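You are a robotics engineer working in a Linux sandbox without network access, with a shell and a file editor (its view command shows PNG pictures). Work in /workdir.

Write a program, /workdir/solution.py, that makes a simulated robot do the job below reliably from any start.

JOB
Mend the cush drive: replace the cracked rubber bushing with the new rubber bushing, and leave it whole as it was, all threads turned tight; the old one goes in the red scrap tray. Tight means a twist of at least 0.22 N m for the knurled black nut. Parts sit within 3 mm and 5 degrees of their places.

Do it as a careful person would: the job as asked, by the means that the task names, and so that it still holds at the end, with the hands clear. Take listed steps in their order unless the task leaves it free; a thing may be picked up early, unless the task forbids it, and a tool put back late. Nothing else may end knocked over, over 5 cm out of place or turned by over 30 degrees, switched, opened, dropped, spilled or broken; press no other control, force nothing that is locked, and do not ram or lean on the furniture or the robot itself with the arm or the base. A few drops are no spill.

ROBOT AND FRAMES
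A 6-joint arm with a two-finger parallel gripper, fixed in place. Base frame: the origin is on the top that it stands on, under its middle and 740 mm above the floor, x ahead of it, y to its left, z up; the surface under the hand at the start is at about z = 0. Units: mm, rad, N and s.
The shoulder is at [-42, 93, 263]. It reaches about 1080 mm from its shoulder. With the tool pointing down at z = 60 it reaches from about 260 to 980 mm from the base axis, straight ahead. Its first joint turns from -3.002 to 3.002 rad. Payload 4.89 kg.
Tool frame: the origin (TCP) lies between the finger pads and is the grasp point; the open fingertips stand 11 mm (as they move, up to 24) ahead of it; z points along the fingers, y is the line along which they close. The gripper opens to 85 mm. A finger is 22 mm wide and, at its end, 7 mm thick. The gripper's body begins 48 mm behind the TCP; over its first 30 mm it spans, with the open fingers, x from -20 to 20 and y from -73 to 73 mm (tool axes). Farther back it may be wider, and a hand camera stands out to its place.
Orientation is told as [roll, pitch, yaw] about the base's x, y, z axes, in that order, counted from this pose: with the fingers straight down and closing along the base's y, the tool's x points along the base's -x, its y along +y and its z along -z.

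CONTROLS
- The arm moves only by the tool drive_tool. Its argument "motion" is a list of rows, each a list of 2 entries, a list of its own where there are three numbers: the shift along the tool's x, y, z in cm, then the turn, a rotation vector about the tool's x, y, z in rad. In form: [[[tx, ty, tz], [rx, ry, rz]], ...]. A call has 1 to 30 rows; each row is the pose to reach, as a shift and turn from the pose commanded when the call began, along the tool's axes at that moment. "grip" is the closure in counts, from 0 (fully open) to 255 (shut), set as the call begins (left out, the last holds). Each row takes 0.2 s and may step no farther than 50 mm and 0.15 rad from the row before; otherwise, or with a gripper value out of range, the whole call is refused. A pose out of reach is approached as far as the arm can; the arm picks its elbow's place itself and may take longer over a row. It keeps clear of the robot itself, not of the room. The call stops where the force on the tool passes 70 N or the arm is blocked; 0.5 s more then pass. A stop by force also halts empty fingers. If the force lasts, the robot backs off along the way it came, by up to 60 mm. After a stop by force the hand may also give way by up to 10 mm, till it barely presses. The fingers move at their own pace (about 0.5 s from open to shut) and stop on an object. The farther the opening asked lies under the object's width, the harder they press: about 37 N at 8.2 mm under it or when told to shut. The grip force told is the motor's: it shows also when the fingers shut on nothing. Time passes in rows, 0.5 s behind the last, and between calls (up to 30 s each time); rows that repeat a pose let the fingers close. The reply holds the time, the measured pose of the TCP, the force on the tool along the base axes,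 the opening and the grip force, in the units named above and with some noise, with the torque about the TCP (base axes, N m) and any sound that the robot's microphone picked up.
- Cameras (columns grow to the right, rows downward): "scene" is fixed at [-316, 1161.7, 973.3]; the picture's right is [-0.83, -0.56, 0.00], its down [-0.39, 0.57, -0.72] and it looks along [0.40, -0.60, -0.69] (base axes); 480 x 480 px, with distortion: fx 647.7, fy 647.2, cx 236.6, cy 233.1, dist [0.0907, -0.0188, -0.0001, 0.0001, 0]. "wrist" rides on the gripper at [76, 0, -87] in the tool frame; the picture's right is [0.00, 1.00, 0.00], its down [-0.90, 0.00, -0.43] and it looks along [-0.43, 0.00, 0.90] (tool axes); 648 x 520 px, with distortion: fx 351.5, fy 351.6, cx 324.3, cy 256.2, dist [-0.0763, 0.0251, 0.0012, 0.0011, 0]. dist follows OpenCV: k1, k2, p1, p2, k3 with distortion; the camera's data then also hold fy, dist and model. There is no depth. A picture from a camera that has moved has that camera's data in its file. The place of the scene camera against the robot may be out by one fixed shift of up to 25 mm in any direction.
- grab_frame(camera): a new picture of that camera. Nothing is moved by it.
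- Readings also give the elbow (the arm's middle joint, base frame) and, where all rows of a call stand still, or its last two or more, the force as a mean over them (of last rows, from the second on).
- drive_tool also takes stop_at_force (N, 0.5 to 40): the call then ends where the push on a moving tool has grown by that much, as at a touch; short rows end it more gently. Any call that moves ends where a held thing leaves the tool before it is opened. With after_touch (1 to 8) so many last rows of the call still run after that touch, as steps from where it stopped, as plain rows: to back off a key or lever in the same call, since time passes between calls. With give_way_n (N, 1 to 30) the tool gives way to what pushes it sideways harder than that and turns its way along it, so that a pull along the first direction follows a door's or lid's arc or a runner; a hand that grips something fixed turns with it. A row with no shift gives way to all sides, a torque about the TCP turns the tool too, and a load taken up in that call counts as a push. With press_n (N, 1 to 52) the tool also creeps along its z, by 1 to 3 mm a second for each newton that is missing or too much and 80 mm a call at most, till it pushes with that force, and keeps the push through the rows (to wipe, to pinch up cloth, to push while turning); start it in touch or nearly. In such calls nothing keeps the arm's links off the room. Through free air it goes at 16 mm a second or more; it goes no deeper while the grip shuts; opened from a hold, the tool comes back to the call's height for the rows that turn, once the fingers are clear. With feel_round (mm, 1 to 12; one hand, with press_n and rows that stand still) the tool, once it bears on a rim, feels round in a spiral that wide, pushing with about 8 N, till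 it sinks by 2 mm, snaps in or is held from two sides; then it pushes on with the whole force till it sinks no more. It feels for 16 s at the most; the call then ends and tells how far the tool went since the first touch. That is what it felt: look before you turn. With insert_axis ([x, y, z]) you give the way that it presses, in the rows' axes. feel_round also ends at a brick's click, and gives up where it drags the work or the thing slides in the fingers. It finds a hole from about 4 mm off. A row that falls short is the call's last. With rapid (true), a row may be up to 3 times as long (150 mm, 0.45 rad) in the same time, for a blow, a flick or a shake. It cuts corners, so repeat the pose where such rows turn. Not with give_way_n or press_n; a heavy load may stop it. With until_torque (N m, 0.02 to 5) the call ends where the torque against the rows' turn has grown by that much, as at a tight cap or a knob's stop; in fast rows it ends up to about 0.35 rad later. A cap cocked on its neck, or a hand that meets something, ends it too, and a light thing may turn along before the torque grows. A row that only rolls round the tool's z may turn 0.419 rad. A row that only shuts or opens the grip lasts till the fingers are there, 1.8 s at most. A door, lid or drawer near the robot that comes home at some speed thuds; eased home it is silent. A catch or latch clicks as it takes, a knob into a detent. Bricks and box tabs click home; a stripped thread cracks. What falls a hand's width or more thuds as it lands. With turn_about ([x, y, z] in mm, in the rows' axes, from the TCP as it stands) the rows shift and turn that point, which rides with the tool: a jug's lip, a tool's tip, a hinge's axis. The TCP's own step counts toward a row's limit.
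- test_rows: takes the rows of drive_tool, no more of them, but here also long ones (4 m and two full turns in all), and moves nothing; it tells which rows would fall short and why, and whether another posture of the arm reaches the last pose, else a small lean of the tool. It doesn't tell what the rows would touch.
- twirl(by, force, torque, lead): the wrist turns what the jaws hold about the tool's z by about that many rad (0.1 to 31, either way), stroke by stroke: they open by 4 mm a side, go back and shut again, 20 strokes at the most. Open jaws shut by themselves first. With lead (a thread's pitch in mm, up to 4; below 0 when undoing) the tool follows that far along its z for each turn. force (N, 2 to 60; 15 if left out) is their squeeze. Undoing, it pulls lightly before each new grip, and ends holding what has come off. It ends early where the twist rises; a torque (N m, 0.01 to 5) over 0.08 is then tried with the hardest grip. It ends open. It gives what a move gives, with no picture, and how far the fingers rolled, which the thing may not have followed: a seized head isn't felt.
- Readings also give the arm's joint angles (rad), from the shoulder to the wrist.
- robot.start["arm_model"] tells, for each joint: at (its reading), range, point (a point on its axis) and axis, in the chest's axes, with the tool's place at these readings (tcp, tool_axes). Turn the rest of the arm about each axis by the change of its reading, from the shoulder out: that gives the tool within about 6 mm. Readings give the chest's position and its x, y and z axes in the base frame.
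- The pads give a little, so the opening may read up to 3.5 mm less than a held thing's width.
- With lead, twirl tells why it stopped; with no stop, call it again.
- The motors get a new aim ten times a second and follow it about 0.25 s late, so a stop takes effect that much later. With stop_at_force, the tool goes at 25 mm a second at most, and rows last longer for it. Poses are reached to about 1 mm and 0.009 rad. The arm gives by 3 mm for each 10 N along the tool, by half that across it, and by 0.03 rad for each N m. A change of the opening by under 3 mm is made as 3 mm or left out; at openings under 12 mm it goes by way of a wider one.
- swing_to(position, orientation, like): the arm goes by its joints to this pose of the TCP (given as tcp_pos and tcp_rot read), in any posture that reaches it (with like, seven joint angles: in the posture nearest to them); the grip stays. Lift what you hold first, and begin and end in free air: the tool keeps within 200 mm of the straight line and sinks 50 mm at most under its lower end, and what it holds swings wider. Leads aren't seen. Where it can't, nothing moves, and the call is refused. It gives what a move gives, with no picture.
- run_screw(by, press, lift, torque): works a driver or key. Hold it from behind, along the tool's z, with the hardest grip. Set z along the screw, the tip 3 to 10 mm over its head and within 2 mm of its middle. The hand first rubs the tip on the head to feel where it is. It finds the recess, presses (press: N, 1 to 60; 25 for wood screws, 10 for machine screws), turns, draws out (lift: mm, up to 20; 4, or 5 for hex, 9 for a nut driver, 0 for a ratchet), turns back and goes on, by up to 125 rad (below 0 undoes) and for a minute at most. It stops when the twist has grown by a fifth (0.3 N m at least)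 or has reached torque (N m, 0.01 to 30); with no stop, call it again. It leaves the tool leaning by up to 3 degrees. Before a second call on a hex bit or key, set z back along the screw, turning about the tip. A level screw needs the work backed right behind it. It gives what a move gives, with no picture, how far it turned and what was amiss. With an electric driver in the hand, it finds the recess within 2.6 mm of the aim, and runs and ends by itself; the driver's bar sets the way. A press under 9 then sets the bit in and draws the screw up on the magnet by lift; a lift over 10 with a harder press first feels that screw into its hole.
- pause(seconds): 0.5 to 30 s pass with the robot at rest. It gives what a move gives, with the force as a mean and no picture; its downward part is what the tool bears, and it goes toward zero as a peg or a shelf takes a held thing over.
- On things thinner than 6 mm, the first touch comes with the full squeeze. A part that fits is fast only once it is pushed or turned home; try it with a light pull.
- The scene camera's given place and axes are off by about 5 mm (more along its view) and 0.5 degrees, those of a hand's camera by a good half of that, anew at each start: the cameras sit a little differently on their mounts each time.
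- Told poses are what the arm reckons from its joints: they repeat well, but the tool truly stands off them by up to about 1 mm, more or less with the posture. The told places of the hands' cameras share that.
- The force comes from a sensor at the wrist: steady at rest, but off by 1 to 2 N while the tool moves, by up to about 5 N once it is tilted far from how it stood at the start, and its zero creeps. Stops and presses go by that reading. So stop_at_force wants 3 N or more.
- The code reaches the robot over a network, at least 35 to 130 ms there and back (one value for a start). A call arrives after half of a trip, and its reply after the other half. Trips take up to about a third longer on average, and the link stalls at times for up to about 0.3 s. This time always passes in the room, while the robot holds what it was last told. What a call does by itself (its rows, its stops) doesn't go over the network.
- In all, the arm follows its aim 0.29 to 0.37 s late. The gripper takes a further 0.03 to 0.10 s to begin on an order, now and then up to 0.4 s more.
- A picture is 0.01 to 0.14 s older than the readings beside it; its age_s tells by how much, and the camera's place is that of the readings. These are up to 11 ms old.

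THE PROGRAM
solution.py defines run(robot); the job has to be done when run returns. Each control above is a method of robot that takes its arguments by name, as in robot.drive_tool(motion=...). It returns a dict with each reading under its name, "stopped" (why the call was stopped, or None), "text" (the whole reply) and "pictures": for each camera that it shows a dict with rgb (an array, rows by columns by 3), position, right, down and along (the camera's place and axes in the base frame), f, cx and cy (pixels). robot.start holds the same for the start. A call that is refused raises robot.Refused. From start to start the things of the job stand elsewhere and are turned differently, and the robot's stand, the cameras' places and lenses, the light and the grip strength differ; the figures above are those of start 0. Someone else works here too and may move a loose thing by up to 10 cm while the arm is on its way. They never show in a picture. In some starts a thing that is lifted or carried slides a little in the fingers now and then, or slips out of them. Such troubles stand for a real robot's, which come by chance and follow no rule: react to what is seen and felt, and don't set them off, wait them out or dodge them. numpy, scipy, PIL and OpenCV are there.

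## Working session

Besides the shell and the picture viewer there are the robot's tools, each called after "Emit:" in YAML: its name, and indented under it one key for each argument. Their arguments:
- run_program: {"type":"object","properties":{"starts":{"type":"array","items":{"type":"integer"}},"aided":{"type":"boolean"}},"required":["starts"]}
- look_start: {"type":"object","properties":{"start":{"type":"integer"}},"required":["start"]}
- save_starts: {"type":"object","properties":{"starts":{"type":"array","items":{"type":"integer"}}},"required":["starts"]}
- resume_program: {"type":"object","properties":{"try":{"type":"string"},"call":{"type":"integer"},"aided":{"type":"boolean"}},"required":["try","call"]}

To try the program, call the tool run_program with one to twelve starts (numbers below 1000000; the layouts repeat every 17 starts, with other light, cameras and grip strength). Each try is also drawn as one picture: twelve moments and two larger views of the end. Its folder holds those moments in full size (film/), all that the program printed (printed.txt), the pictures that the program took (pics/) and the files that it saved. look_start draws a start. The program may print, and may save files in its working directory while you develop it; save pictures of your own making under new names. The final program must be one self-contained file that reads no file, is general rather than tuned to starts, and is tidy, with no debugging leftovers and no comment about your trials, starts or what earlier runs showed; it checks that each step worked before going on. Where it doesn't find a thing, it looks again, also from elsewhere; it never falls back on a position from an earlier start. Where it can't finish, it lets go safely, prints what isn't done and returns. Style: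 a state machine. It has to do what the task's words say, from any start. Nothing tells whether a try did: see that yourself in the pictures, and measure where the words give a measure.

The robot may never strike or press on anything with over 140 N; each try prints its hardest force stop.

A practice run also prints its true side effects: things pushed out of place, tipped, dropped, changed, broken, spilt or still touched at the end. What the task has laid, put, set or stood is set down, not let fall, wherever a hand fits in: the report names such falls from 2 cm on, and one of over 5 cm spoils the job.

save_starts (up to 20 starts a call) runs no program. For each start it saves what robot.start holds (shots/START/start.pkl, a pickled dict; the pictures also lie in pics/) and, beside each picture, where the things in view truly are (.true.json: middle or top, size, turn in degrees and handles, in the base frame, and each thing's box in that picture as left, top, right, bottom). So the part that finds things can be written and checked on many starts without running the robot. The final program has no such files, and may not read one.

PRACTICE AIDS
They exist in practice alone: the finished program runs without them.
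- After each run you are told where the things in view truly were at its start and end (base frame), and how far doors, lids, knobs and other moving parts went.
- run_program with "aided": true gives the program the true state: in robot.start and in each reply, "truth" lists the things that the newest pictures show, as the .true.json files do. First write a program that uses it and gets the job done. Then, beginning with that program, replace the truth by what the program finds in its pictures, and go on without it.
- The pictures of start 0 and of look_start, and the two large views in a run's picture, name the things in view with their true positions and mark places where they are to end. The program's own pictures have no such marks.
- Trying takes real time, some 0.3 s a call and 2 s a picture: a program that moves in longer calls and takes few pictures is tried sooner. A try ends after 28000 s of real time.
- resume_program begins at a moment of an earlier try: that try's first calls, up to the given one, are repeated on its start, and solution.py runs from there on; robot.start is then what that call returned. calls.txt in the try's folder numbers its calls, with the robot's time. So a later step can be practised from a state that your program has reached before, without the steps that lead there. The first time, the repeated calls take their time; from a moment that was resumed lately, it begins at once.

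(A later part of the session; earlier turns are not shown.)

View /workdir/view/a.png

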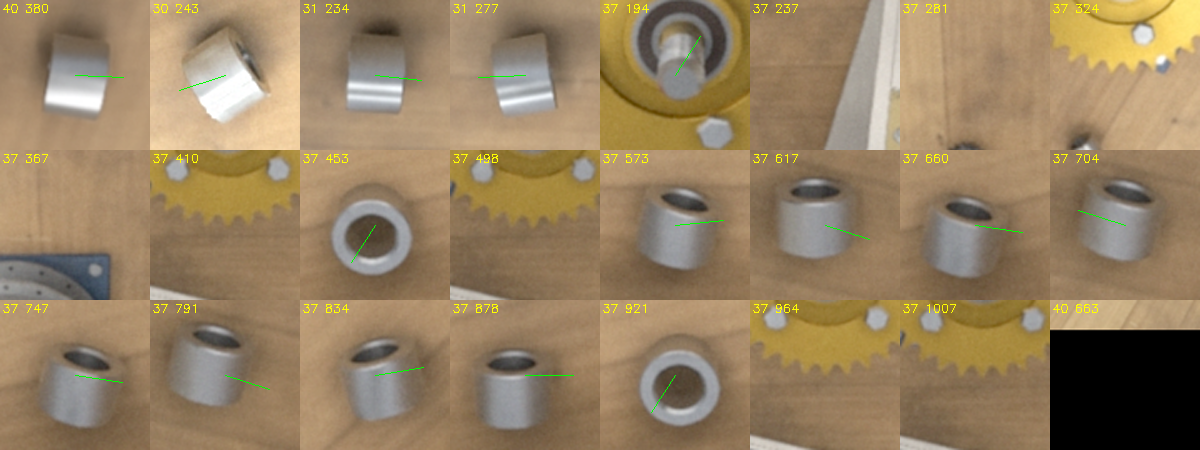

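```bash
cd /workdir; ls; wc -l src/*.py; cat src/a_head.py; cat src/d_arm.py
```

```text
an.py
dev.py
exp.py
explib.py
mk.py
mont.py
pics
queue.txt
runs
shots
slips.py
solution.py
src
src_v1
start0
tr.sh
tv.py
view
vis0.py
  152 src/a_head.py
  377 src/b_vision.py
   54 src/c_bench.py
  185 src/d_arm.py
  713 src/e_job.py
    4 src/z_tail.py
 1485 total
"""Mends the cush drive: swaps its cracked rubber bushing for the new one and builds it up again.

The program is a state machine (class Job). It finds the drive, trues the hand camera on the carrier's bolts,
and then works through a list of moves, each of which takes one part from where it is to where it has to go.
After every move, and after every mishap, it looks all round the drive to see where that part really is.
Lengths are in mm and angles in rad, in the robot's base frame; the bench top is z = 0.
"""
from contextlib import suppress
from dataclasses import dataclass, replace
from enum import Enum, auto
from functools import cached_property, lru_cache
from itertools import chain

import cv2
import numpy as np
from scipy import ndimage
from scipy.optimize import least_squares
from scipy.spatial.transform import Rotation

TURN = 2 * np.pi
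QUARTER = np.pi / 2
EVERY_WAY = np.linspace(0, TURN, 24, endpoint=False)
LIGHT, WARMTH = range(2)

# The drive
AXLE_TOP = 136.0
POCKET_RIM = 65.0
DRIVE_RADIUS = 82.0
PLATE_RADIUS = 125.0     # takes in the corners of its base plate
BOLT_CIRCLE = 42.43      # radius on which the carrier's bolts, its pins and the bushings lie
BOLT_HEIGHT = 39.4       # middle of a bolt's head over the carrier's foot
DISC_HEIGHT = 37.0       # the sprocket's face over the carrier's foot
PITCH = 1.5
TIGHT = 0.22             # N m, asked for
TIGHTEN_TO = 0.38        # N m, aimed at

# The hand
FINGERTIPS = 24.0        # how far they stand ahead of the TCP
GIVE = 0.3               # mm that the arm yields along the tool for each N
STROKE = 5.6             # roll of one stroke on the nut
OVER_THE_DRIVE = AXLE_TOP + 24 + FINGERTIPS
LOOKOUT_HEIGHT = 340.0
LOOKOUTS = ((215, -2.6), (215, -0.5), (215, 1.6),      # the TCP's height over the drive, and the wrist's angle
            (LOOKOUT_HEIGHT, 2.6), (LOOKOUT_HEIGHT, 0.5), (LOOKOUT_HEIGHT, -1.6))


@dataclass(frozen=True)
class Edge:
    """A circle on a part, at which the picture's light or warmth rises (+1) or falls (-1) outwards."""
    radius: float
    height: float
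    channel: int
    sign: int


@dataclass(frozen=True)
class Shape:
    """A round part. Heights count from its foot."""
    radius: float        # outermost
    height: float
    width: float         # where the fingers take it
    grip: float          # height of the TCP in the grasp
    seat: float          # z of its foot in the drive
    entry: float         # z of its foot where it first meets the drive
    home: float          # a foot under this z has passed all that it could catch on
    way: tuple           # how high its foot is carried, by its distance from the axle
    face: tuple          # radii between which its top face is of one colour
    edges: tuple
    on_axle: tuple = None    # the edges that show there, if they are others than on the bench
    pale: bool = False
    boss: tuple = None       # radius and height of a narrower piece at its foot

    @property
    def opening(self):
        return self.width + 12


OFF_THE_AXLE = ((50, AXLE_TOP + 9), (65, 112), (100, 112), (130, 50))
NUT = Shape(radius=17, height=14, width=33.5, grip=24.5, seat=117, entry=AXLE_TOP, home=133, way=OFF_THE_AXLE,
            face=(9, 16), edges=(Edge(7.9, 14, WARMTH, -1), Edge(16.75, 14, WARMTH, 1)),
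            on_axle=(Edge(16.75, 14, WARMTH, 1),), boss=(12.5, 4))
INVERTED_NUT = replace(NUT, edges=(Edge(7.9, 14, WARMTH, -1), Edge(16.75, 10, WARMTH, 1)))
COLLAR = Shape(radius=13, height=18, width=26, grip=26, seat=99, entry=AXLE_TOP, home=112, way=OFF_THE_AXLE,
               face=(8.5, 12.5), edges=(Edge(8, 18, WARMTH, -1), Edge(13, 18, WARMTH, 1)),
               on_axle=(Edge(13, 18, LIGHT, -1), Edge(13, 18, WARMTH, 1)), pale=True)
CARRIER = Shape(radius=69, height=42, width=44, grip=56.5, seat=57, entry=114, home=65,
                way=((82, 123), (94, 86), (122, 78), (140, 50)),
                face=(24, 59), edges=(Edge(11.24, 42.5, LIGHT, -1), Edge(16.45, 42.5, LIGHT, 1)))
BUSHING = Shape(radius=14, height=32, width=27.5, grip=33, seat=45, entry=POCKET_RIM, home=59,
                way=((100, 87), (130, 50)), face=(9.5, 13.5), edges=(Edge(9, 32, LIGHT, -1),))


class Stance(Enum):
    UPRIGHT = auto()
    LYING = auto()
    INVERTED = auto()


@dataclass(frozen=True)
class Sighting:
    """A loose part as a picture shows it. The yaw of a lying part points from its top to its foot."""
    xy: np.ndarray
    stance: Stance = Stance.UPRIGHT
    yaw: float = 0.0


class Trouble(Exception):
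    """A step did not work out."""


def ramp(value, low, high):
    return np.clip((value - low) / (high - low), 0, 1)


def wrap(angle, period=TURN):
    return (angle + period / 2) % period - period / 2


def heading(angle):
    return np.stack([np.cos(angle), np.sin(angle)], -1)


def direction(vector):
    return np.arctan2(vector[1], vector[0])


def distance(a, b):
    return np.linalg.norm(np.asarray(a) - b, axis=-1)


def at_height(xy, z):
    xy = np.asarray(xy, float)
    return np.concatenate([xy, np.broadcast_to(z, xy.shape[:-1])[..., None]], -1)


def spaced(line, step):
    """Points at even steps along a line through the given ones, without the first."""
    run = np.r_[0, np.cumsum(distance(line[1:], line[:-1]))]
    stops = np.linspace(0, run[-1], int(run[-1] / step) + 2)[1:]
    return np.stack([np.interp(stops, run, coordinate) for coordinate in np.transpose(line)], -1)


def grid(centre, reach, step):
    """Square field of xy places round a centre."""
    line = np.arange(-round(reach / step), round(reach / step) + 1) * step
    return np.stack(np.meshgrid(line, line, indexing='ij'), -1) + np.asarray(centre, float)


def ring_kernel(inner, outer, step):
    radius = distance(grid((0, 0), outer + step, step), 0)
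    return (ramp(radius, inner - step / 2, inner + step / 2) * ramp(radius, outer + step / 2, outer - step / 2)
            ).astype(np.float32)


# ---------------------------------------------------------------------------------------------------- moving

def tool_axes(roll, pitch, yaw):
    return Rotation.from_euler('xyz', [roll, pitch, yaw]).as_matrix() @ np.diag([-1.0, 1.0, -1.0])


def closure(width):
    return int(np.clip((85.2 - width) * 3, 0, 255))


class Arm:
    """Drives the tool with its fingers pointing down. Rows count from the commanded pose, so it tracks that."""

    def __init__(self, robot):
        self.robot = robot
        self.reply = robot.start
        self.aim, self.aim_axes = self.position, self.axes
        self.least_width = None    # while a part is held: the opening that it needs at the least
        model = robot.start['arm_model']
        self.pivot = np.array(model['point'][0][:2])
        self.sideways = (np.array(model['tcp'][:2]) - self.pivot) @ model['axis'][1][:2]
        self.wrist_range = model['range'][-1][1] - 0.15
        camera = View(robot.start['pictures']['wrist'])
        self.camera_offset = (camera.position - self.position) @ camera.axes
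        self.camera_error = np.zeros(6)

    @property
    def position(self):
        return np.array(self.reply['tcp_pos'], float)

    @property
    def axes(self):
        return tool_axes(*self.reply['tcp_rot'])

    @property
    def yaw(self):
        return self.reply['tcp_rot'][2]

    @property
    def lean(self):
        return self.reply['tcp_rot'][1]

    @property
    def bank(self):
        return self.reply['tcp_rot'][0]

    @property
    def wrist(self):
        return self.reply['joint angles'][-1]

    @property
    def force(self):
        return np.array(self.reply.get('mean force', self.reply['contact_force']), float)

    @property
    def width(self):
        return self.reply['width']

    @property
    def holding(self):
        return self.least_width is not None

    def reaches(self, xy):
        return abs(distance(xy, self.pivot) - 575) < 310

    def reaches_easily(self, xy):
        return abs(distance(xy, self.pivot) - 555) < 225

    def within_reach(self, xy):
        """The nearest place that the arm reaches easily."""
        away = distance(xy, self.pivot)
        return self.pivot + (xy - self.pivot) * np.clip(away, 310, 810) / away

    def bearing(self, xy):
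        """The first joint's angle with the tool over xy."""
        x, y = xy[:2] - self.pivot
        return np.arctan2(y, x) - np.arcsin(self.sideways / np.hypot(x, y))

    def wrist_for(self, xy, yaw):
        """The wrist's angle that gives the tool this yaw over xy."""
        return wrap(self.wrist + self.bearing(xy) - self.bearing(self.position) - (yaw - self.yaw))

    def yaw_for(self, xy, wrist):
        return self.wrist_for(xy, 0.0) - wrist

    def look(self):
        picture = self.robot.grab_frame(camera='wrist')['pictures']['wrist']
        view = View(picture, self.position + View(picture).axes @ self.camera_offset)
        view.last_row = view.project(self.position + self.axes @ [13, 0, FINGERTIPS])[1]
        return view.remount(self.camera_error)

    def drive(self, rows, **options):
        """Runs rows of (shift, turn) in the tool's axes. Tells whether the stop that was asked for ended them."""
        motion = [[[float(mm) / 10 for mm in shift], [float(angle) for angle in turn]] for shift, turn in rows]
        self.reply = self.robot.drive_tool(motion=motion, **options)
        stop, short = self.reply['stopped'], 'out of reach' in self.reply['text']
        way = self.aim_axes @ rows[-1][0]
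        if stop and 'stop_at_force' in options and 'asked' in stop and not np.any(rows[-1][1]):
            self.aim = self.aim + way * ((self.position - self.aim) @ way) / (way @ way)
        elif stop or short or 'feel_round' in options:
            self.aim, self.aim_axes = self.position, self.axes
        else:
            self.aim = self.aim + way
            self.aim_axes = self.aim_axes @ Rotation.from_rotvec(rows[-1][1]).as_matrix()
        if 'press_n' in options:
            self.aim[2] = self.position[2] - GIVE * self.force[2]
        if self.holding and self.width < self.least_width - 2.5:
            self.least_width = None
            raise Trouble('the part slipped out of the fingers')
        if short or stop and 'asked' not in stop and 'press_n' not in options:
            raise Trouble(stop or 'a pose was out of reach')
        return bool(stop)

    def move(self, *points, turn=0.0, lean=0.0, bank=0.0, **options):
        """Goes from point to point, evenly turning the tool's yaw, leaning it (camera up if positive) and banking it."""
        attitude = np.array([bank, lean, self.yaw + turn])
        swing = distance(attitude, self.reply['tcp_rot'])
        path = [self.aim]
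        for point in points:
            count = int(np.ceil(max(distance(point, path[-1]) / 48, swing / 0.13 / len(points), 1)))
            path += list(np.linspace(path[-1], point, count + 1)[1:])
        attitudes = np.linspace(self.reply['tcp_rot'], attitude, len(path))
        rows = [((point - self.aim) @ self.aim_axes,
                 Rotation.from_matrix(self.aim_axes.T @ tool_axes(*attitude)).as_rotvec())
                for point, attitude in zip(path[1:], attitudes[1:])]
        self.drive(rows + rows[-1:], **options)
        lag = Rotation.from_matrix(self.axes @ self.aim_axes.T).as_rotvec()
        self.aim = self.aim + 0.2 * (self.position - self.aim)
        self.aim_axes = Rotation.from_rotvec(0.3 * lag).as_matrix() @ self.aim_axes

    def roll(self, angle, rise=0.0, step=0.41, hold=0, **options):
        """Turns the wrist (clockwise from above if positive) while rising along the tool's own axis."""
        count = int(np.ceil(max(abs(angle) / step, abs(rise) / 48, 1)))
        parts = np.linspace(0, 1, count + 1)[0 if 'grip' in options else 1:]
        rows = [([0, 0, -rise * part], [0, 0, angle * part]) for part in parts]
        return self.drive(rows + rows[-1:] * hold, **options)

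    def turn_to(self, xy, yaw):
        """Sets the wrist as it has to be for this yaw over xy, or as near to that as its range allows."""
        angle = np.clip(self.wrist_for(xy, yaw), -self.wrist_range, self.wrist_range) - self.wrist
        if abs(angle) > 0.01:
            self.roll(angle, hold=1)

    def follow(self, line):
        """Goes slowly along a line with the wrist at rest."""
        points = spaced(line, 14)
        for leg in np.array_split(points, len(points) // 28 + 1):
            self.move(*leg, turn=wrap(self.bearing(leg[-1]) - self.bearing(self.position)))

    def rise_to(self, z):
        if self.position[2] < z - 2:
            self.roll(0, z - self.aim[2], hold=1)

    def go(self, xy, z, yaw):
        """Takes the empty hand to a pose: up to where it clears the drive, unless it is nearly there, across and down."""
        near = distance(self.position[:2], xy) < 15 and abs(wrap(yaw - self.yaw)) < 0.3
        top = z if near else max(z, OVER_THE_DRIVE)
        self.rise_to(top)
        wrist = np.clip(self.wrist_for(xy, yaw), -self.wrist_range, self.wrist_range)
        if abs(wrist - self.wrist) > 0.6:
            self.turn_to(xy, yaw)
        turn = self.wrist - wrist + wrap(self.bearing(xy) - self.bearing(self.position))
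        points = [at_height(xy, top)] + [at_height(xy, top), at_height(xy, z)] * bool(top > z + 1)
        if distance(self.aim, points[-1]) > 2 or abs(turn) > 0.02:
            self.move(*points, turn=turn)

    def feel(self, length, force, gently=0.0, way=(0, 0, -1.0)):
        """Goes down or another way (back, by a negative length) till a touch, and slowly over the last stretch."""
        slow = min(gently, abs(length))
        stops = np.sign(length) * np.r_[np.linspace(0, abs(length) - slow, int((abs(length) - slow) / 48) + 2)[1:],
                                        np.linspace(abs(length) - slow, abs(length), int(slow / 2) + 1)[1:]]
        return self.drive([(way @ self.aim_axes * stop, np.zeros(3)) for stop in stops], stop_at_force=force)

    def open_to(self, width, roll=0.0, rise=0.0):
        self.least_width = None
        self.roll(roll, rise, grip=closure(width))

    def shut_on(self, width, give_or_take=3.5, lightly=False):
        """Shuts the fingers and tells whether a thing of this width is between them."""
        self.roll(0, grip=closure(width - 2.5 if lightly else 0))
        if abs(self.width - width) < give_or_take:
            self.least_width = width - give_or_take
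        return self.holding
```

```bash
cd /workdir; cat src/c_bench.py
```

```text
class Bench:
    """A map of the bench round the drive: where its wood is bare, and where its open, known part ends."""
    STEP = 4.0

    def __init__(self, drive, views):
        self.drive = drive
        self.places = grid(drive, 520, self.STEP)
        self.bare, self.red = np.zeros((2, *self.places.shape[:2]), bool)
        points = at_height(self.places, 0)
        for view in views:
            wood, shown = view.sample(cv2.GaussianBlur(view.wood, (0, 0), 1.5), points)
            for z in (0, 50, 100):
                passing = points + (view.position - points) * z / view.position[2]
                shown &= distance(passing[..., :2], drive) > DRIVE_RADIUS
            self.bare |= shown & (wood > 0.45)
            self.red |= shown & (view.sample(view.red, points)[0] > 0.5)
        plate = distance(self.places, drive) < PLATE_RADIUS
        labels, _ = ndimage.label(ndimage.binary_opening(self.bare | self.red | plate, iterations=3))
        known = ndimage.binary_fill_holes(labels == labels[plate].max())
        self.from_edge = self.room_in(known) - self.room_in(~known)

    def room_in(self, area):
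        """For each place, the distance to the nearest one outside an area."""
        return ndimage.distance_transform_edt(area) * self.STEP

    def lookup(self, field, xy):
        cells = (np.atleast_2d(xy) - self.places[0, 0]) / self.STEP
        return ndimage.map_coordinates(field, np.moveaxis(cells, -1, 0), order=1, mode='nearest')

    def best_spot(self, radius, handiness, taken):
        """A place to set a part down: near the drive, and clear of all else and of the taken (xy, radius)."""
        room = self.room_in(np.pad(self.bare & (self.from_edge > 0), 1))[1:-1, 1:-1]
        for xy, other in taken:
            room = np.minimum(room, distance(self.places, xy) - other)
        away = distance(self.places, self.drive)
        score = np.minimum(room - radius, 45) + 0.3 * np.minimum(self.from_edge, 120) - 0.25 * away + handiness
        score[(room < radius + 14) | (away < 150)] = -np.inf
        if np.isinf(score.max()):
            raise Trouble('there is no free place on the bench')
        return self.places[np.unravel_index(score.argmax(), score.shape)]

    def hand_gaps(self, xy, radius, yaws, opening, lean):
        """For each yaw, the gaps that fingers, knuckles, camera and wrist keep with the hand down on a part at xy."""
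        along, across = heading(yaws)[:, None], heading(yaws + QUARTER)[:, None] * [[1], [-1]]
        fingers, knuckles = xy + across * (opening / 2 + 4), xy + across * (opening / 2 + 22)
        camera = xy - along * (76 * np.cos(lean) - 87 * np.sin(lean))
        wrist = xy + along * np.sin(lean) * [[100], [220]]
        room = self.room_in(self.bare | self.red | (distance(self.places, xy) < radius + 10))
        gaps = [self.lookup(room, fingers) - 12]
        for points, size, overhang in (knuckles, 12, 0), (camera, 15, 15), (wrist, 45, 20):
            gaps += [distance(points, self.drive) - DRIVE_RADIUS - size, self.lookup(self.from_edge, points) + overhang]
        return np.concatenate(gaps, 1)
```

```bash
cd /workdir; sed -n 1,330p src/e_job.py
```

```text
# ---------------------------------------------------------------------------------------------------- the job

class Place(Enum):
    HOME = 'home in the drive'
    PERCHED = 'on its seat, but not home'
    BENCH = 'on the bench'
    TRAY = 'in the scrap tray'
    ASTRAY = 'wherever it has fallen'
    HAND = 'in the hand'
    LOST = 'out of sight'


class State(Enum):
    FIND_DRIVE = auto()
    TRUE_CAMERA = auto()
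    SURVEY = auto()
    NEXT_MOVE = auto()
    FIND_CRACKED = auto()
    FIND_TRAY = auto()
    SEARCH = auto()
    UNSCREW = auto()
    TAKE_OUT = auto()
    PICK_UP = auto()
    FISH_OUT = auto()
    TAKE_LEANING = auto()
    TIP_OVER = auto()
    PARK = auto()
    SCRAP = auto()
    FIT = auto()
    START_THREAD = auto()
    TIGHTEN = auto()
    REVIEW = auto()
    RECOVER = auto()
    GIVE_UP = auto()
    DONE = auto()


@dataclass(eq=False)
class Part:
    name: str
    shape: Shape
    place: Place = Place.HOME
    xy: np.ndarray = None      # where it was last seen or let go
    foot: float = 0.0
    yaw: float = 0.0
    stance: Stance = Stance.UPRIGHT
    tries: int = 0


class Job:
    MOST_TRIES = 24            # reviews and mishaps, for each part

    def __init__(self, robot):
        self.robot = robot
        self.arm = Arm(robot)
        self.nut = Part('nut', NUT)
        self.collar = Part('collar', COLLAR)
        self.carrier = Part('sprocket carrier', CARRIER)
        self.cracked = Part('cracked bushing', BUSHING)
        self.new = Part('new bushing', BUSHING, Place.LOST)
        self.parts = [self.nut, self.collar, self.carrier, self.cracked, self.new]
        self.moves = [(self.nut, Place.BENCH), (self.collar, Place.BENCH), (self.carrier, Place.BENCH),
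                      (self.cracked, Place.TRAY), (self.new, Place.HOME), (self.carrier, Place.HOME),
                      (self.collar, Place.HOME), (self.nut, Place.HOME)]
        self.lookout = self.axle = self.drive_yaw = self.pocket = self.tray = self.bench = None
        self.views = []            # from the last look round the drive
        self.views_before = []     # the same from before the present move
        self.snags = []            # places where a finger met something during the present move
        self.leaning = None        # the carrier's hub and axis, if it has fallen and leans on something
        self.leaning_views = []
        self.hang = 0.0            # how far the held part's foot is under the TCP
        self.held_yaw = 0.0        # the held part's yaw less the tool's
        self.nut_is_tight = False

    def run(self, state=State.FIND_DRIVE):
        while state is not State.DONE:
            try:
                state = getattr(self, state.name.lower())()
            except (Trouble, self.robot.Refused) as trouble:
                print(f'{state.name} ({self.part.name}): {trouble}')
                self.part.tries += 1
                if state is State.GIVE_UP:
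                    state = State.DONE
                elif self.bench is None or self.part.tries > self.MOST_TRIES + 4:
                    state = State.GIVE_UP
                else:
                    state = State.RECOVER

    # Choosing ways, places and yaws

    @property
    def part(self):
        return self.moves[0][0]

    @property
    def goal(self):
        return self.moves[0][1]

    @property
    def seat(self):
        return self.pocket if self.part.shape is BUSHING else self.axle

    @property
    def held_foot(self):
        return self.arm.position[2] - self.hang

    def carry(self, xy, foot, yaw):
        """Takes the held part to a place, no higher over the drive and the bench than it has to be."""
        arm, part = self.arm, self.part
        corners = [arm.aim[:2], xy]
        start, end = distance(corners, self.axle)
        between_pins = part is self.carrier and min(start, end) < 5 and part.stance is Stance.UPRIGHT
        if between_pins:
            side = direction(corners[int(end > start)] - self.axle)
            corners.insert(1, self.axle + 60 * heading(side + wrap(self.drive_yaw - side, QUARTER)))
        line = spaced(corners, 3)
        away = distance(line, self.axle)
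        feet = np.interp(away, *np.transpose(part.shape.way))
        if not between_pins and (away.min() < 38 or part.shape is not BUSHING or part.stance is not Stance.UPRIGHT):
            feet = np.maximum(feet, np.interp(away - part.shape.radius, (33, 48), (AXLE_TOP + 9, 0)))
        if end < start:
            arm.rise_to(feet[0] + self.hang)
            arm.turn_to(xy, yaw)
        arm.follow([arm.aim, *at_height(line, feet + self.hang), at_height(xy, foot + self.hang)])
        arm.turn_to(xy, yaw)

    def free_spot(self):
        """A place on the bench for the present part, leaving the best one to the carrier.

        The carrier goes to the left or right of the drive, where the hand has the most room to lean.
        """
        arm, places = self.arm, self.bench.places
        handy = np.where(arm.reaches_easily(places), 0, -np.inf)
        beyond = (places - self.axle) @ heading(direction(self.axle - arm.pivot))
        handy_for_carrier = handy - 100 * (abs(beyond) > 0.6 * distance(places, self.axle))
        taken = [(part.xy, part.shape.radius + 5) for part in self.parts
                 if part.place is Place.BENCH and part is not self.part] + [(xy, 10) for xy in self.snags]
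        if self.part is self.carrier:
            return self.bench.best_spot(CARRIER.radius, handy_for_carrier, taken)
        if self.cracked.place is Place.HOME and self.carrier.place is Place.HOME:
            taken.append((self.bench.best_spot(CARRIER.radius, handy_for_carrier, taken), CARRIER.radius + 5))
        return self.bench.best_spot(28, handy, taken)

    def in_range(self, xy, yaws, margin=0.15):
        return abs(self.arm.wrist_for(xy, yaws)) < self.arm.wrist_range - margin

    def easiest(self, xy, yaws):
        """Of several yaws, the one within the wrist's range that takes the least turning."""
        return yaws[np.argmin(abs(self.arm.wrist_for(xy, yaws) - self.arm.wrist) - 10 * self.in_range(xy, yaws))]

    def hand_gaps(self, xy, yaws, opening, lean=0.0, foot=0.0):
        """For each yaw, the gaps that the hand keeps to the things round a part at xy."""
        fingers = xy + heading(yaws + QUARTER)[:, None] * [[1], [-1]] * (opening / 2 + 4)
        posts = [(self.axle, 20)] + [(snag, 4) for snag in self.snags]
        if self.part.shape is BUSHING:
            posts += [(pocket, BUSHING.radius) for pocket in bolt_places(self.axle, self.drive_yaw)
                      if distance(pocket, self.pocket) > 1]
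        gaps = [distance(fingers, post) - radius - 12 for post, radius in posts]
        gaps.append([[abs(inset(self.tray, finger)) - 14 for finger in pair] for pair in fingers])
        if foot < 35:
            gaps.append(self.bench.hand_gaps(xy, self.part.shape.radius, yaws, opening, lean))
        return np.concatenate(gaps, 1)

    def roomiest(self, xy, yaws, opening, leans=(0.0,), foot=0.0):
        """Of several yaws for the hand at a part, the easiest among those that leave it the most room."""
        gaps = np.minimum(np.hstack([self.hand_gaps(xy, yaws, opening, lean, foot) for lean in leans]), 25)
        room = gaps.sum(1) + gaps.min(1) + 1000 * self.in_range(xy, yaws)
        return self.easiest(xy, yaws[room > room.max() - 4])

    def seat_yaw(self):
        """The tool's yaw for taking the present part out of the drive or putting it in."""
        part = self.part
        if part.shape is BUSHING:
            return direction(self.axle - self.pocket)
        if part is self.carrier:
            if part.place is Place.HAND:
                return self.drive_yaw - self.held_yaw
            return self.easiest(self.axle, part.yaw + QUARTER * np.arange(4))
        return self.arm.yaw_for(self.axle, -STROKE / 2) if part is self.nut else self.arm.yaw

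    def pick_yaw(self, xy):
        """The tool's yaw for taking the present part from the bench."""
        yaws = self.arm.yaw + EVERY_WAY
        if self.part is self.carrier:
            turns = QUARTER * np.arange(4)
            yaws = self.part.yaw + turns[self.in_range(self.axle, self.drive_yaw + turns)]
        return self.roomiest(xy, yaws, self.part.shape.opening)

    # Looking

    def look_from(self, xy, z, yaw):
        self.arm.go(xy, z, yaw)
        return self.arm.look()

    def look_round(self):
        self.arm.rise_to(OVER_THE_DRIVE)
        self.arm.open_to(85)
        return [self.look_from(self.lookout, z, self.arm.yaw_for(self.lookout, wrist)) for z, wrist in LOOKOUTS]

    def look_farther(self):
        """Yields views of the bench from all round the drive, and takes them into its map."""
        views = list(self.views)
        for angle in EVERY_WAY[::4]:
            xy = self.arm.within_reach(self.axle + 220 * heading(angle))
            for _ in range(2):
                yaw = self.easiest(xy, self.arm.yaw + np.array([QUARTER, -QUARTER]))
                views.append(self.look_from(xy, LOOKOUT_HEIGHT, yaw))
            self.bench = Bench(self.axle, views)
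            yield from views[-2:]

    def take_stock(self, views):
        self.views, self.bench = views, Bench(self.axle, views)
        self.tray = find_tray(views, self.axle, 450)

    def sightings(self, view, part, centre, reach):
        """Yields the places where a view shows the part on the bench, the nearest to the centre first."""
        carrier = part is self.carrier
        places = sprocket_places(view, centre, reach, 0, 3, 0.3) if carrier else blobs(view, part.shape, centre, reach)
        others = [other for other in self.parts if other is not part and other.place is Place.BENCH]
        for xy in sorted(places, key=lambda place: distance(place, centre)):
            if not self.arm.reaches(xy) or not carrier and distance(xy, self.axle) < DRIVE_RADIUS + 30:
                continue
            if carrier:
                xy, yaw = carrier_pose(view, xy, 0) or (xy, np.nan)
                yield Sighting(xy, yaw=part.yaw + wrap(yaw - part.yaw, QUARTER))
            elif amid_wood(view, xy, part.shape.radius) and all(distance(xy, other.xy) > other.shape.radius
                                                                for other in others):
                yield from filter(None, [make_out(view, part.shape, xy)])

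    def inspect(self, xy):
        """Looks closely at the bench for the present part, and follows it till it shows right under the hand."""
        arm, part = self.arm, self.part
        for _ in range(4):
            yaw = self.pick_yaw(xy)
            arm.go(xy, part.shape.height + (135 if part is self.carrier else 85), yaw)
            seen = next(self.sightings(arm.look(), part, xy, 125), None)
            if seen is None:
                break
            moved, xy = distance(seen.xy, xy), seen.xy
            if not np.isnan(seen.yaw):
                part.xy, part.foot, part.yaw, part.stance = xy, 0.0, seen.yaw, seen.stance
                if moved < 10:
                    part.place = Place.BENCH
                    return True
        return False

    def look_into(self, xy):
        """Whether the present part really is near xy, as seen from high above first. Notes how it stands."""
        arm, part = self.arm, self.part
        above = arm.within_reach(xy)
        if part is not self.carrier:
            view = self.look_from(above, LOOKOUT_HEIGHT, arm.yaw)
            return any(self.inspect(seen.xy) for seen in self.sightings(view, part, xy, 40))
        views = [self.look_from(above, LOOKOUT_HEIGHT, arm.yaw_for(above, wrist)) for wrist in (-2.1, 0, 2.1)]
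        axes = np.vstack([[0, 0, 1], at_height(0.7 * heading(self.drive_yaw + QUARTER * np.arange(4)), 0.7)])
        self.leaning = fit_leaning(views, [(at_height(xy, z) + 40 * axis, axis) for z in (10, 50, 95) for axis in axes])
        if self.leaning is None:
            return False
        hub, axis = self.leaning
        if axis[2] > np.cos(0.08) and hub[2] < CARRIER.height + 8:
            return self.inspect(hub[:2])
        part.place, part.xy, part.stance, self.leaning_views = Place.ASTRAY, hub[:2], Stance.LYING, views
        return True

    def locate(self):
        """Works out from the last look round where the present part is."""
        part, shape = self.part, self.part.shape
        foot = on_seat(self.views, shape, self.seat)
        if foot is not None:
            home = foot < shape.seat + 2.5 and (part is not self.nut or self.nut_is_tight)
            part.place, part.xy, part.foot = Place.HOME if home else Place.PERCHED, self.seat, foot
            part.stance = Stance.UPRIGHT
            return
        part.place = Place.LOST
        if part is self.carrier:
            return
        body = np.concatenate([[*self.seat, z] + shape.radius * OUTWARD for z in (shape.seat, shape.seat + shape.height)])
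        for view, before in zip(self.views, self.views_before):
            view.compare(before, *(('brown', body) if part is self.cracked else ('plain', body[:1])))
        middle = find_stray(self.views, self.axle)
        if middle is None or not self.arm.reaches(middle[:2]):
            return
        xy, in_tray = middle[:2], inset(self.tray, middle) > 5
        in_the_open = distance(xy, self.axle) > PLATE_RADIUS and not in_tray
        if part is self.cracked or not (in_the_open and self.inspect(xy)):
            part.place = Place.TRAY if in_tray else Place.ASTRAY
            part.xy, part.foot, part.stance = xy, max(middle[2] - 14, 0), Stance.LYING

    # Handling

    def hover(self, yaw):
        """Brings the open fingers to just above the present part."""
        part, arm = self.part, self.arm
        arm.move(at_height(part.xy, part.foot + part.shape.height + FINGERTIPS + 6), turn=wrap(yaw - arm.yaw))

    def grasp(self):
        """Lowers the open fingers round the present part and shuts them."""
        part, shape, arm = self.part, self.part.shape, self.arm
        z = part.foot + shape.grip
        if shape is BUSHING and part.place is not Place.BENCH:
            z = max(z, POCKET_RIM + FINGERTIPS + 1)
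        if arm.feel(arm.position[2] - z, 7) and arm.position[2] > z + 2.5:
            self.note_snags()
            raise Trouble('the fingers met something on their way down')
        if not arm.shut_on(shape.width):
            raise Trouble('the fingers missed it')
        self.hang, self.held_yaw = arm.position[2] - part.foot, part.yaw - arm.yaw

    def note_snags(self):
        arm = self.arm
        self.snags += list(arm.position[:2] + heading(arm.yaw + QUARTER) * [[1], [-1]] * (arm.width / 2 + 4))

    def lift_out(self, rise, force):
        if self.arm.feel(-rise, force):
            raise Trouble('it sticks')
        self.part.place = Place.HAND

    def let_go(self, spread=12):
        """Opens the fingers, and rises clear of the part."""
        arm, part = self.arm, self.part
        part.place, part.xy, part.yaw = Place.LOST, arm.position[:2], arm.yaw + self.held_yaw
        arm.open_to(arm.width + spread)
        arm.move(arm.position + [0, 0, 45], lean=arm.lean)

    def set_down(self, xy, yaw, floor):
        """Lowers the held part till it stands, and lets go."""
        self.carry(xy, floor + 45, yaw)
        if not self.arm.feel(66, 4, gently=27) or self.held_foot > floor + 20:
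```

```bash
cd /workdir; sed -n 331,800p src/e_job.py; cat src/z_tail.py
```

```text
            self.snags.append(xy)
            raise Trouble('it did not come to stand where it should')
        self.let_go()

    def pull_test(self):
        """Whether the thread holds the nut against a light pull."""
        self.arm.roll(0, hold=2)
        resting = self.arm.force[2]
        self.arm.roll(0, 2.0, hold=3)
        holds = self.arm.force[2] < resting - 2.0
        self.arm.roll(0, -2.0)
        return holds

    def regrip(self, wrist, lightly=False):
        """Lets go of the nut on the axle and takes it again with the wrist at this angle."""
        self.arm.open_to(NUT.opening, roll=wrist - self.arm.wrist)
        if not self.arm.shut_on(NUT.width, lightly=lightly):
            raise Trouble('the fingers missed it')

    def peak_twist(self):
        """Turns the nut on by small steps in the full grip, till the twist is high enough. Gives the highest felt."""
        self.regrip(min(self.arm.wrist, 0.0))
        peak = 0.0
        for _ in range(20):
            self.arm.roll(0.04, hold=2)
            peak = max(peak, self.arm.reply['torque'][2])
            if peak >= TIGHTEN_TO:
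                break
        return peak

    def line_up_carrier(self):
        """The turn that brings the held carrier's pins over the bushings."""
        arm = self.arm
        _, bolts = find_bolts(arm.look(), arm.position[:2], self.held_foot)
        sides = [bolts[index] - bolts[(index + 1) % 4] for index in bolts if (index + 1) % 4 in bolts]
        if not sides:
            return 0.0
        turn = np.mean([wrap(self.drive_yaw - direction(side), QUARTER) for side in sides])
        print('dbg line up', len(sides), round(turn, 3))
        return turn if abs(turn) > 0.02 else 0.0

    # The states

    def find_drive(self):
        """Goes above what looks like the sprocket. If nothing does, the hand feels its way to other viewpoints."""
        arm = self.arm
        home, bearing = arm.position[:2], direction(arm.position[:2] - arm.pivot)
        vantages = [home] + [arm.pivot + 480 * heading(bearing + side) for side in (0, 0.7, -0.7)]
        for vantage in [None] + vantages:
            if vantage is None:
                views = [View(self.robot.start['pictures']['scene'])]
            else:
                arm.rise_to(500)
                arm.move(at_height(vantage, 500), stop_at_force=8)
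                views = [arm.look(), View(self.robot.grab_frame(camera='scene')['pictures']['scene'])]
            guesses = [xy for view in views for xy in sprocket_places(view, (0, 0), 900, CARRIER.seat, 5)]
            for guess in filter(arm.reaches, guesses):
                view = self.look_from(guess, LOOKOUT_HEIGHT, arm.yaw)
                for xy in sprocket_places(view, guess, 60, CARRIER.seat, 2):
                    pose = carrier_pose(view, xy, CARRIER.seat)
                    if pose:
                        self.axle, self.drive_yaw = pose
                        return State.TRUE_CAMERA
        raise Trouble('the drive was not found')

    def true_camera(self):
        """Finds the drive's exact place, and the camera's on the hand, from views of the bolts from all sides."""
        arm = self.arm
        self.lookout = self.axle
        self.views = self.look_round()
        views = list(self.views)
        for wrist in (None, -1.0, 1.0, 2.8):
            if wrist is not None:
                views.append(self.look_from(self.lookout, 250, arm.yaw_for(self.lookout, wrist)))
            for _ in range(2):
                sightings = []
                for view in views:
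                    view.remount(arm.camera_error)
                    for xy in sprocket_places(view, self.axle, 20, CARRIER.seat, 2)[:1]:
                        for bolt in find_bolts(view, xy, CARRIER.seat)[1].values():
                            index = distance(bolt_places(xy, self.drive_yaw), bolt[:2]).argmin()
                            sightings.append((view, index, view.project(bolt)))
                arm.camera_error, self.axle, self.drive_yaw, miss = fit_camera(sightings, self.axle, self.drive_yaw)
            if len(sightings) >= 14 and miss < 0.7:
                return State.SURVEY
        raise Trouble('the pictures of the drive do not agree with each other')

    def survey(self):
        """Maps the bench, and notes where the parts are."""
        self.take_stock([view.remount(self.arm.camera_error) for view in self.views])
        self.views_before = self.views
        for part in self.nut, self.collar, self.carrier:
            part.xy, part.foot, part.yaw = self.axle, part.shape.seat, self.drive_yaw
        seen = [sighting.xy for view in self.views for sighting in self.sightings(view, self.new, self.axle, 400)]
        if seen:
            self.new.place, self.new.xy = Place.BENCH, max(seen, key=lambda xy: np.sum(distance(seen, xy) < 6))
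        return State.NEXT_MOVE

    def next_move(self):
        """Strikes off the present move if it is done, and else picks its next step from where the part is."""
        part = self.part
        if part.place is self.goal:
            if len(self.moves) == 1:
                print('The cush drive is mended.')
                return State.DONE
            self.moves.pop(0)
            self.views_before, self.snags = self.views, []
            return State.NEXT_MOVE
        if part.place is Place.HAND:
            return {Place.BENCH: State.PARK, Place.TRAY: State.SCRAP, Place.HOME: State.FIT}[self.goal]
        if part.tries > self.MOST_TRIES:
            return State.GIVE_UP
        if part is self.cracked and self.pocket is None:
            return State.FIND_CRACKED
        if part is self.cracked and self.tray is None:
            return State.FIND_TRAY
        if part.place in (Place.HOME, Place.PERCHED):
            return State.UNSCREW if part is self.nut else State.TAKE_OUT
        if part.place in (Place.ASTRAY, Place.TRAY):
            return State.TAKE_LEANING if part is self.carrier else State.FISH_OUT
        return State.PICK_UP if part.place is Place.BENCH else State.SEARCH

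    def find_cracked(self):
        """Picks out the bushing whose rubber has gone brown."""
        pockets = bolt_places(self.axle, self.drive_yaw)
        views = self.views
        for margin in 0.2, 0.08:
            warmth = [np.median([face_tone(view, BUSHING, at_height(xy, BUSHING.seat))[0] for view in views])
                      for xy in pockets]
            print('dbg warmth', np.round(warmth, 2).tolist())
            second, first = np.sort(warmth)[-2:]
            if first > second + margin:
                self.pocket = self.cracked.xy = pockets[np.argmax(warmth)]
                self.cracked.foot = BUSHING.seat
                return State.NEXT_MOVE
            views = [self.look_from(self.axle, 190, self.drive_yaw + turn) for turn in QUARTER * np.arange(4)]
        print('None of the bushings looks cracked.')
        return State.GIVE_UP

    def find_tray(self):
        for view in self.look_farther():
            self.tray = find_tray([view], self.axle, 600)
            if self.tray is not None:
                return State.NEXT_MOVE
        print('The scrap tray is nowhere to be seen.')
        return State.GIVE_UP

    def search(self):
        """Looks closely at all that might be the part: near its last place first, and then farther out."""
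        part = self.part
        last, ruled_out = self.axle if part.xy is None else part.xy, []
        for view in chain(self.views, self.look_farther()):
            for seen in self.sightings(view, part, last, 600):
                if all(distance(seen.xy, xy) > 30 for xy in ruled_out):
                    if self.look_into(seen.xy):
                        return State.NEXT_MOVE
                    ruled_out.append(seen.xy)
        part.tries += self.MOST_TRIES // 2
        raise Trouble('it is nowhere to be seen within reach')

    def unscrew(self):
        arm, nut = self.arm, self.nut
        arm.open_to(NUT.opening)
        arm.go(self.axle, OVER_THE_DRIVE, arm.yaw_for(self.axle, STROKE / 2))
        self.hover(arm.yaw)
        self.grasp()
        self.nut_is_tight = False
        for stroke in range(15):
            if stroke:
                self.regrip(STROKE / 2)
            arm.roll(-STROKE, PITCH * STROKE / TURN)
            nut.foot += PITCH * STROKE / TURN
            if nut.foot > NUT.seat + 8.5 and not self.pull_test():
                self.lift_out(AXLE_TOP + 4 - self.held_foot, 12)
                return State.NEXT_MOVE
        raise Trouble('it does not come off')

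    def take_out(self):
        arm, part = self.arm, self.part
        if part is self.carrier and part.place is Place.PERCHED:
            poses = filter(None, (carrier_pose(view, self.axle, part.foot) for view in self.views))
            part.yaw += next((wrap(yaw - part.yaw, QUARTER) for _, yaw in poses), 0.0)
        arm.open_to(part.shape.opening - 2 * (part.shape is BUSHING))
        arm.go(self.seat, OVER_THE_DRIVE, self.seat_yaw())
        self.hover(arm.yaw)
        self.grasp()
        self.lift_out(part.shape.entry + 4 - part.foot, 40)
        return State.NEXT_MOVE

    def pick_up(self):
        arm, part = self.arm, self.part
        arm.open_to(part.shape.opening + 2)
        if not self.inspect(part.xy):
            raise Trouble('it is not where it was')
        if part.stance is not Stance.UPRIGHT:
            return State.TIP_OVER
        self.hover(arm.yaw + wrap(part.yaw - arm.yaw, QUARTER) * (part is self.carrier))
        foot, share = match_edges(arm.look(), part.shape, at_height(part.xy, 0), 6)
        print('dbg hover', round(share, 2), foot[:2] - part.xy)
        if share < 0.3 or distance(foot[:2], part.xy) > 3:
            raise Trouble('it has been moved')
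        self.grasp()
        part.place = Place.HAND
        return State.NEXT_MOVE

    def fish_out(self):
        """Takes a fallen part however it lies. One that is still needed goes to the bench first."""
        arm, part = self.arm, self.part
        opening = 2 * part.shape.radius + 20
        arm.open_to(opening)
        arm.go(part.xy, part.foot + FINGERTIPS + 48, self.roomiest(part.xy, EVERY_WAY, opening, foot=part.foot))
        if arm.feel(54, 6, gently=20):
            arm.roll(0, 1.5)
        self.note_snags()
        if not arm.shut_on(28, give_or_take=17):
            raise Trouble('the fingers missed it')
        self.hang = max(arm.position[2] - part.foot, FINGERTIPS) + 6
        self.lift_out(30, 15)
        return self.by_way_of_the_bench()

    def take_leaning(self):
        """Takes the carrier by its hub from where it leans, with the hand leaning likewise."""
        arm, (hub, axis) = self.arm, self.leaning
        yaws = EVERY_WAY[(abs(heading(EVERY_WAY + QUARTER) @ axis[:2]) < 0.4) & (heading(EVERY_WAY) @ axis[:2] > -0.25)]
        banks, wrists = abs(heading(yaws + QUARTER) @ axis[:2]), abs(arm.wrist_for(hub + 200 * axis, yaws))
        yaw = yaws[np.argmin(banks + 3 * np.maximum(wrists - 2, 0))]
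        arm.open_to(CARRIER.opening - 2)
        arm.go(hub[:2] + 90 * axis[:2], max(OVER_THE_DRIVE, hub[2] + 100), yaw)
        for back in 90, 55, 32:
            along, across = heading(yaw + np.array([0, QUARTER])) @ axis[:2]
            arm.move(hub + back * axis, lean=np.arctan2(along, axis[2]), bank=-np.arcsin(across),
                     turn=wrap(yaw - arm.yaw))
            if back > 32:
                self.leaning_views.append(arm.look())
                self.leaning = fit_leaning(self.leaning_views, [self.leaning])
                if self.leaning is None:
                    raise Trouble('it has been moved')
                hub, axis = self.leaning
        arm.feel(32 + CARRIER.height - CARRIER.grip, 4, gently=12, way=-axis)
        if not arm.shut_on(CARRIER.width):
            raise Trouble('the fingers missed it')
        self.hang = CARRIER.grip + 3
        arm.feel(20, 25, way=axis)
        self.lift_out(max(CARRIER.way[0][1] + self.hang - arm.position[2], 20), 25)
        arm.move(arm.aim)
        return self.by_way_of_the_bench()

    def by_way_of_the_bench(self):
        """Has a part that sits anyhow in the fingers set down first, if it is to be fitted."""
        if self.goal is Place.HOME:
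            self.moves.insert(0, (self.part, Place.BENCH))
        return State.NEXT_MOVE

    def tip_over(self):
        """Gives a part a quarter turn towards upright: takes it leaning one way and sets it down leaning the other."""
        arm, part, shape = self.arm, self.part, self.part.shape
        lying, opening = part.stance is Stance.LYING, shape.opening + 4
        take, leave = (-0.35, 0.79) if lying else (-0.42, 1.12)
        yaws = part.yaw + (np.array([0, np.pi]) if lying else EVERY_WAY)
        if lying and shape is NUT and self.hand_gaps(part.xy, yaws[:1], opening, take).min() > 0:
            yaws = yaws[:1]
        yaw = self.roomiest(part.xy, yaws, opening, [take])
        middle = at_height(part.xy, shape.radius if lying else shape.height / 2)
        tcp = middle - 16 * tool_axes(0, take, yaw)[:, 2]
        tcp[2] = max(tcp[2], FINGERTIPS + 2.5)
        arm.open_to(opening)
        arm.go(part.xy, 150, yaw)
        arm.move(tcp + [0, 0, 90], lean=take)
        if arm.feel(90, 6) and arm.position[2] > tcp[2] + 6 or not arm.shut_on(shape.width):
            part.place = Place.ASTRAY
            self.withdraw()
            return State.NEXT_MOVE
        ahead = (middle - arm.position) @ arm.axes
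        self.hang = 40
        self.lift_out(30, 15)
        arm.move(arm.position + [0, 0, 35])

        spot = self.free_spot()
        sideways = arm.bearing(spot) + QUARTER * np.array([[1], [-1]]) + np.linspace(-0.8, 0.8, 5)
        yaw = self.roomiest(spot, sideways.ravel(), opening, [leave] if lying else [leave, take])
        self.carry(spot, 60, yaw)
        arm.move(at_height(spot, 100) - tool_axes(0, leave, yaw) @ ahead, lean=leave)
        if not arm.feel(100, 5, gently=30) or (arm.position + arm.axes @ ahead)[2] > 32:
            self.snags.append(spot)
            raise Trouble('it did not come down to the bench')
        self.let_go(spread=16)
        self.withdraw()
        return State.REVIEW

    def park(self):
        spot = self.free_spot()
        self.set_down(spot, self.roomiest(spot, self.arm.yaw + EVERY_WAY, self.part.shape.opening), 0)
        return State.REVIEW

    def scrap(self):
        self.set_down(self.tray.mean(0), self.arm.yaw, 4)
        return State.REVIEW

    def fit(self):
        """Lowers the held part onto its seat. Where it catches, it is twisted, and then felt round, under a light push."""
        arm, part, shape = self.arm, self.part, self.part.shape
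        self.carry(self.seat, shape.entry + 9, self.seat_yaw())
        turn = self.line_up_carrier() if part is self.carrier else 0.0
        arm.move(at_height(self.seat, shape.entry + self.hang + 9), turn=turn)
        for remedy in (None, 'twist', 'twist', 'feel round'):
            if remedy == 'feel round':
                arm.roll(0, hold=2, press_n=12, feel_round=4)
            elif remedy == 'twist' and part is not self.carrier:
                angles = np.copysign([0, 0.15, 0.3, 0.45, 0.6, 0.45, 0.3, 0.15, 0], -arm.wrist)
                arm.drive([(np.zeros(3), [0, 0, angle]) for angle in angles], press_n=8)
            if self.held_foot > shape.home:
                arm.feel(self.held_foot - shape.seat + 4, 10 if part is self.carrier else 5, gently=12)
            if self.held_foot < shape.home:
                break
        else:
            if part is not self.nut:
                raise Trouble('it does not go home')
        if part is self.nut:
            return State.START_THREAD
        self.let_go(spread=10)
        if shape is BUSHING:
            arm.open_to(0)
            arm.feel(arm.position[2] - (shape.seat + shape.height + FINGERTIPS - 6), 12, gently=12)
        return State.REVIEW

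    def start_thread(self):
        """Turns the nut under a light push till the thread holds it."""
        arm = self.arm
        for attempt in range(3):
            if attempt:
                arm.roll(-STROKE, press_n=3)
            arm.roll(STROKE, press_n=5)
            arm.roll(0, 1.5)
            if self.pull_test():
                self.nut.place = Place.PERCHED
                return State.TIGHTEN
        raise Trouble('it does not take the thread')

    def tighten(self):
        """Runs the nut down in a grip that slips before it strains, and then draws it tight."""
        arm = self.arm
        arm.open_to(NUT.opening)
        arm.move(at_height(self.axle, NUT.seat + NUT.grip + 7))
        for _ in range(12):
            self.regrip(-STROKE / 2, lightly=True)
            if arm.roll(STROKE, -PITCH * STROKE / TURN, until_torque=0.12) and self.peak_twist() > TIGHT + 0.06:
                self.nut_is_tight = True
                self.let_go()
                return State.REVIEW
        raise Trouble('it does not come tight')

    def review(self):
        self.part.tries += 1
        self.take_stock(self.look_round())
        if self.seat is not None:
            self.locate()
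        return State.NEXT_MOVE

    def withdraw(self):
        """Opens the fingers a little and rises till the hand is upright and clear of the drive."""
        arm = self.arm
        arm.open_to(arm.width + 8)
        with suppress(Trouble):
            arm.move(arm.position + [0, 0, 40], lean=arm.lean, bank=arm.bank)
        arm.move(at_height(arm.position[:2], max(arm.position[2], OVER_THE_DRIVE)))

    def recover(self):
        """Backs out. A part that is still in the hand and did not fit is set down, to be taken afresh."""
        arm, part = self.arm, self.part
        if not (arm.holding and part.place is Place.HAND):
            self.withdraw()
            return State.REVIEW
        arm.feel(-40, 40)
        arm.move(arm.position + [0, 0, 20])
        return self.by_way_of_the_bench()

    def give_up(self):
        for part, goal in self.moves:
            print(f'Not done: the {part.name} was to be {goal.value}, and is {part.place.value}.')
        if self.arm.holding and self.part.place is Place.HAND:
            self.arm.feel(self.held_foot + 10, 5)
        self.withdraw()
        return State.DONE


def run(robot):
    Job(robot).run()
```

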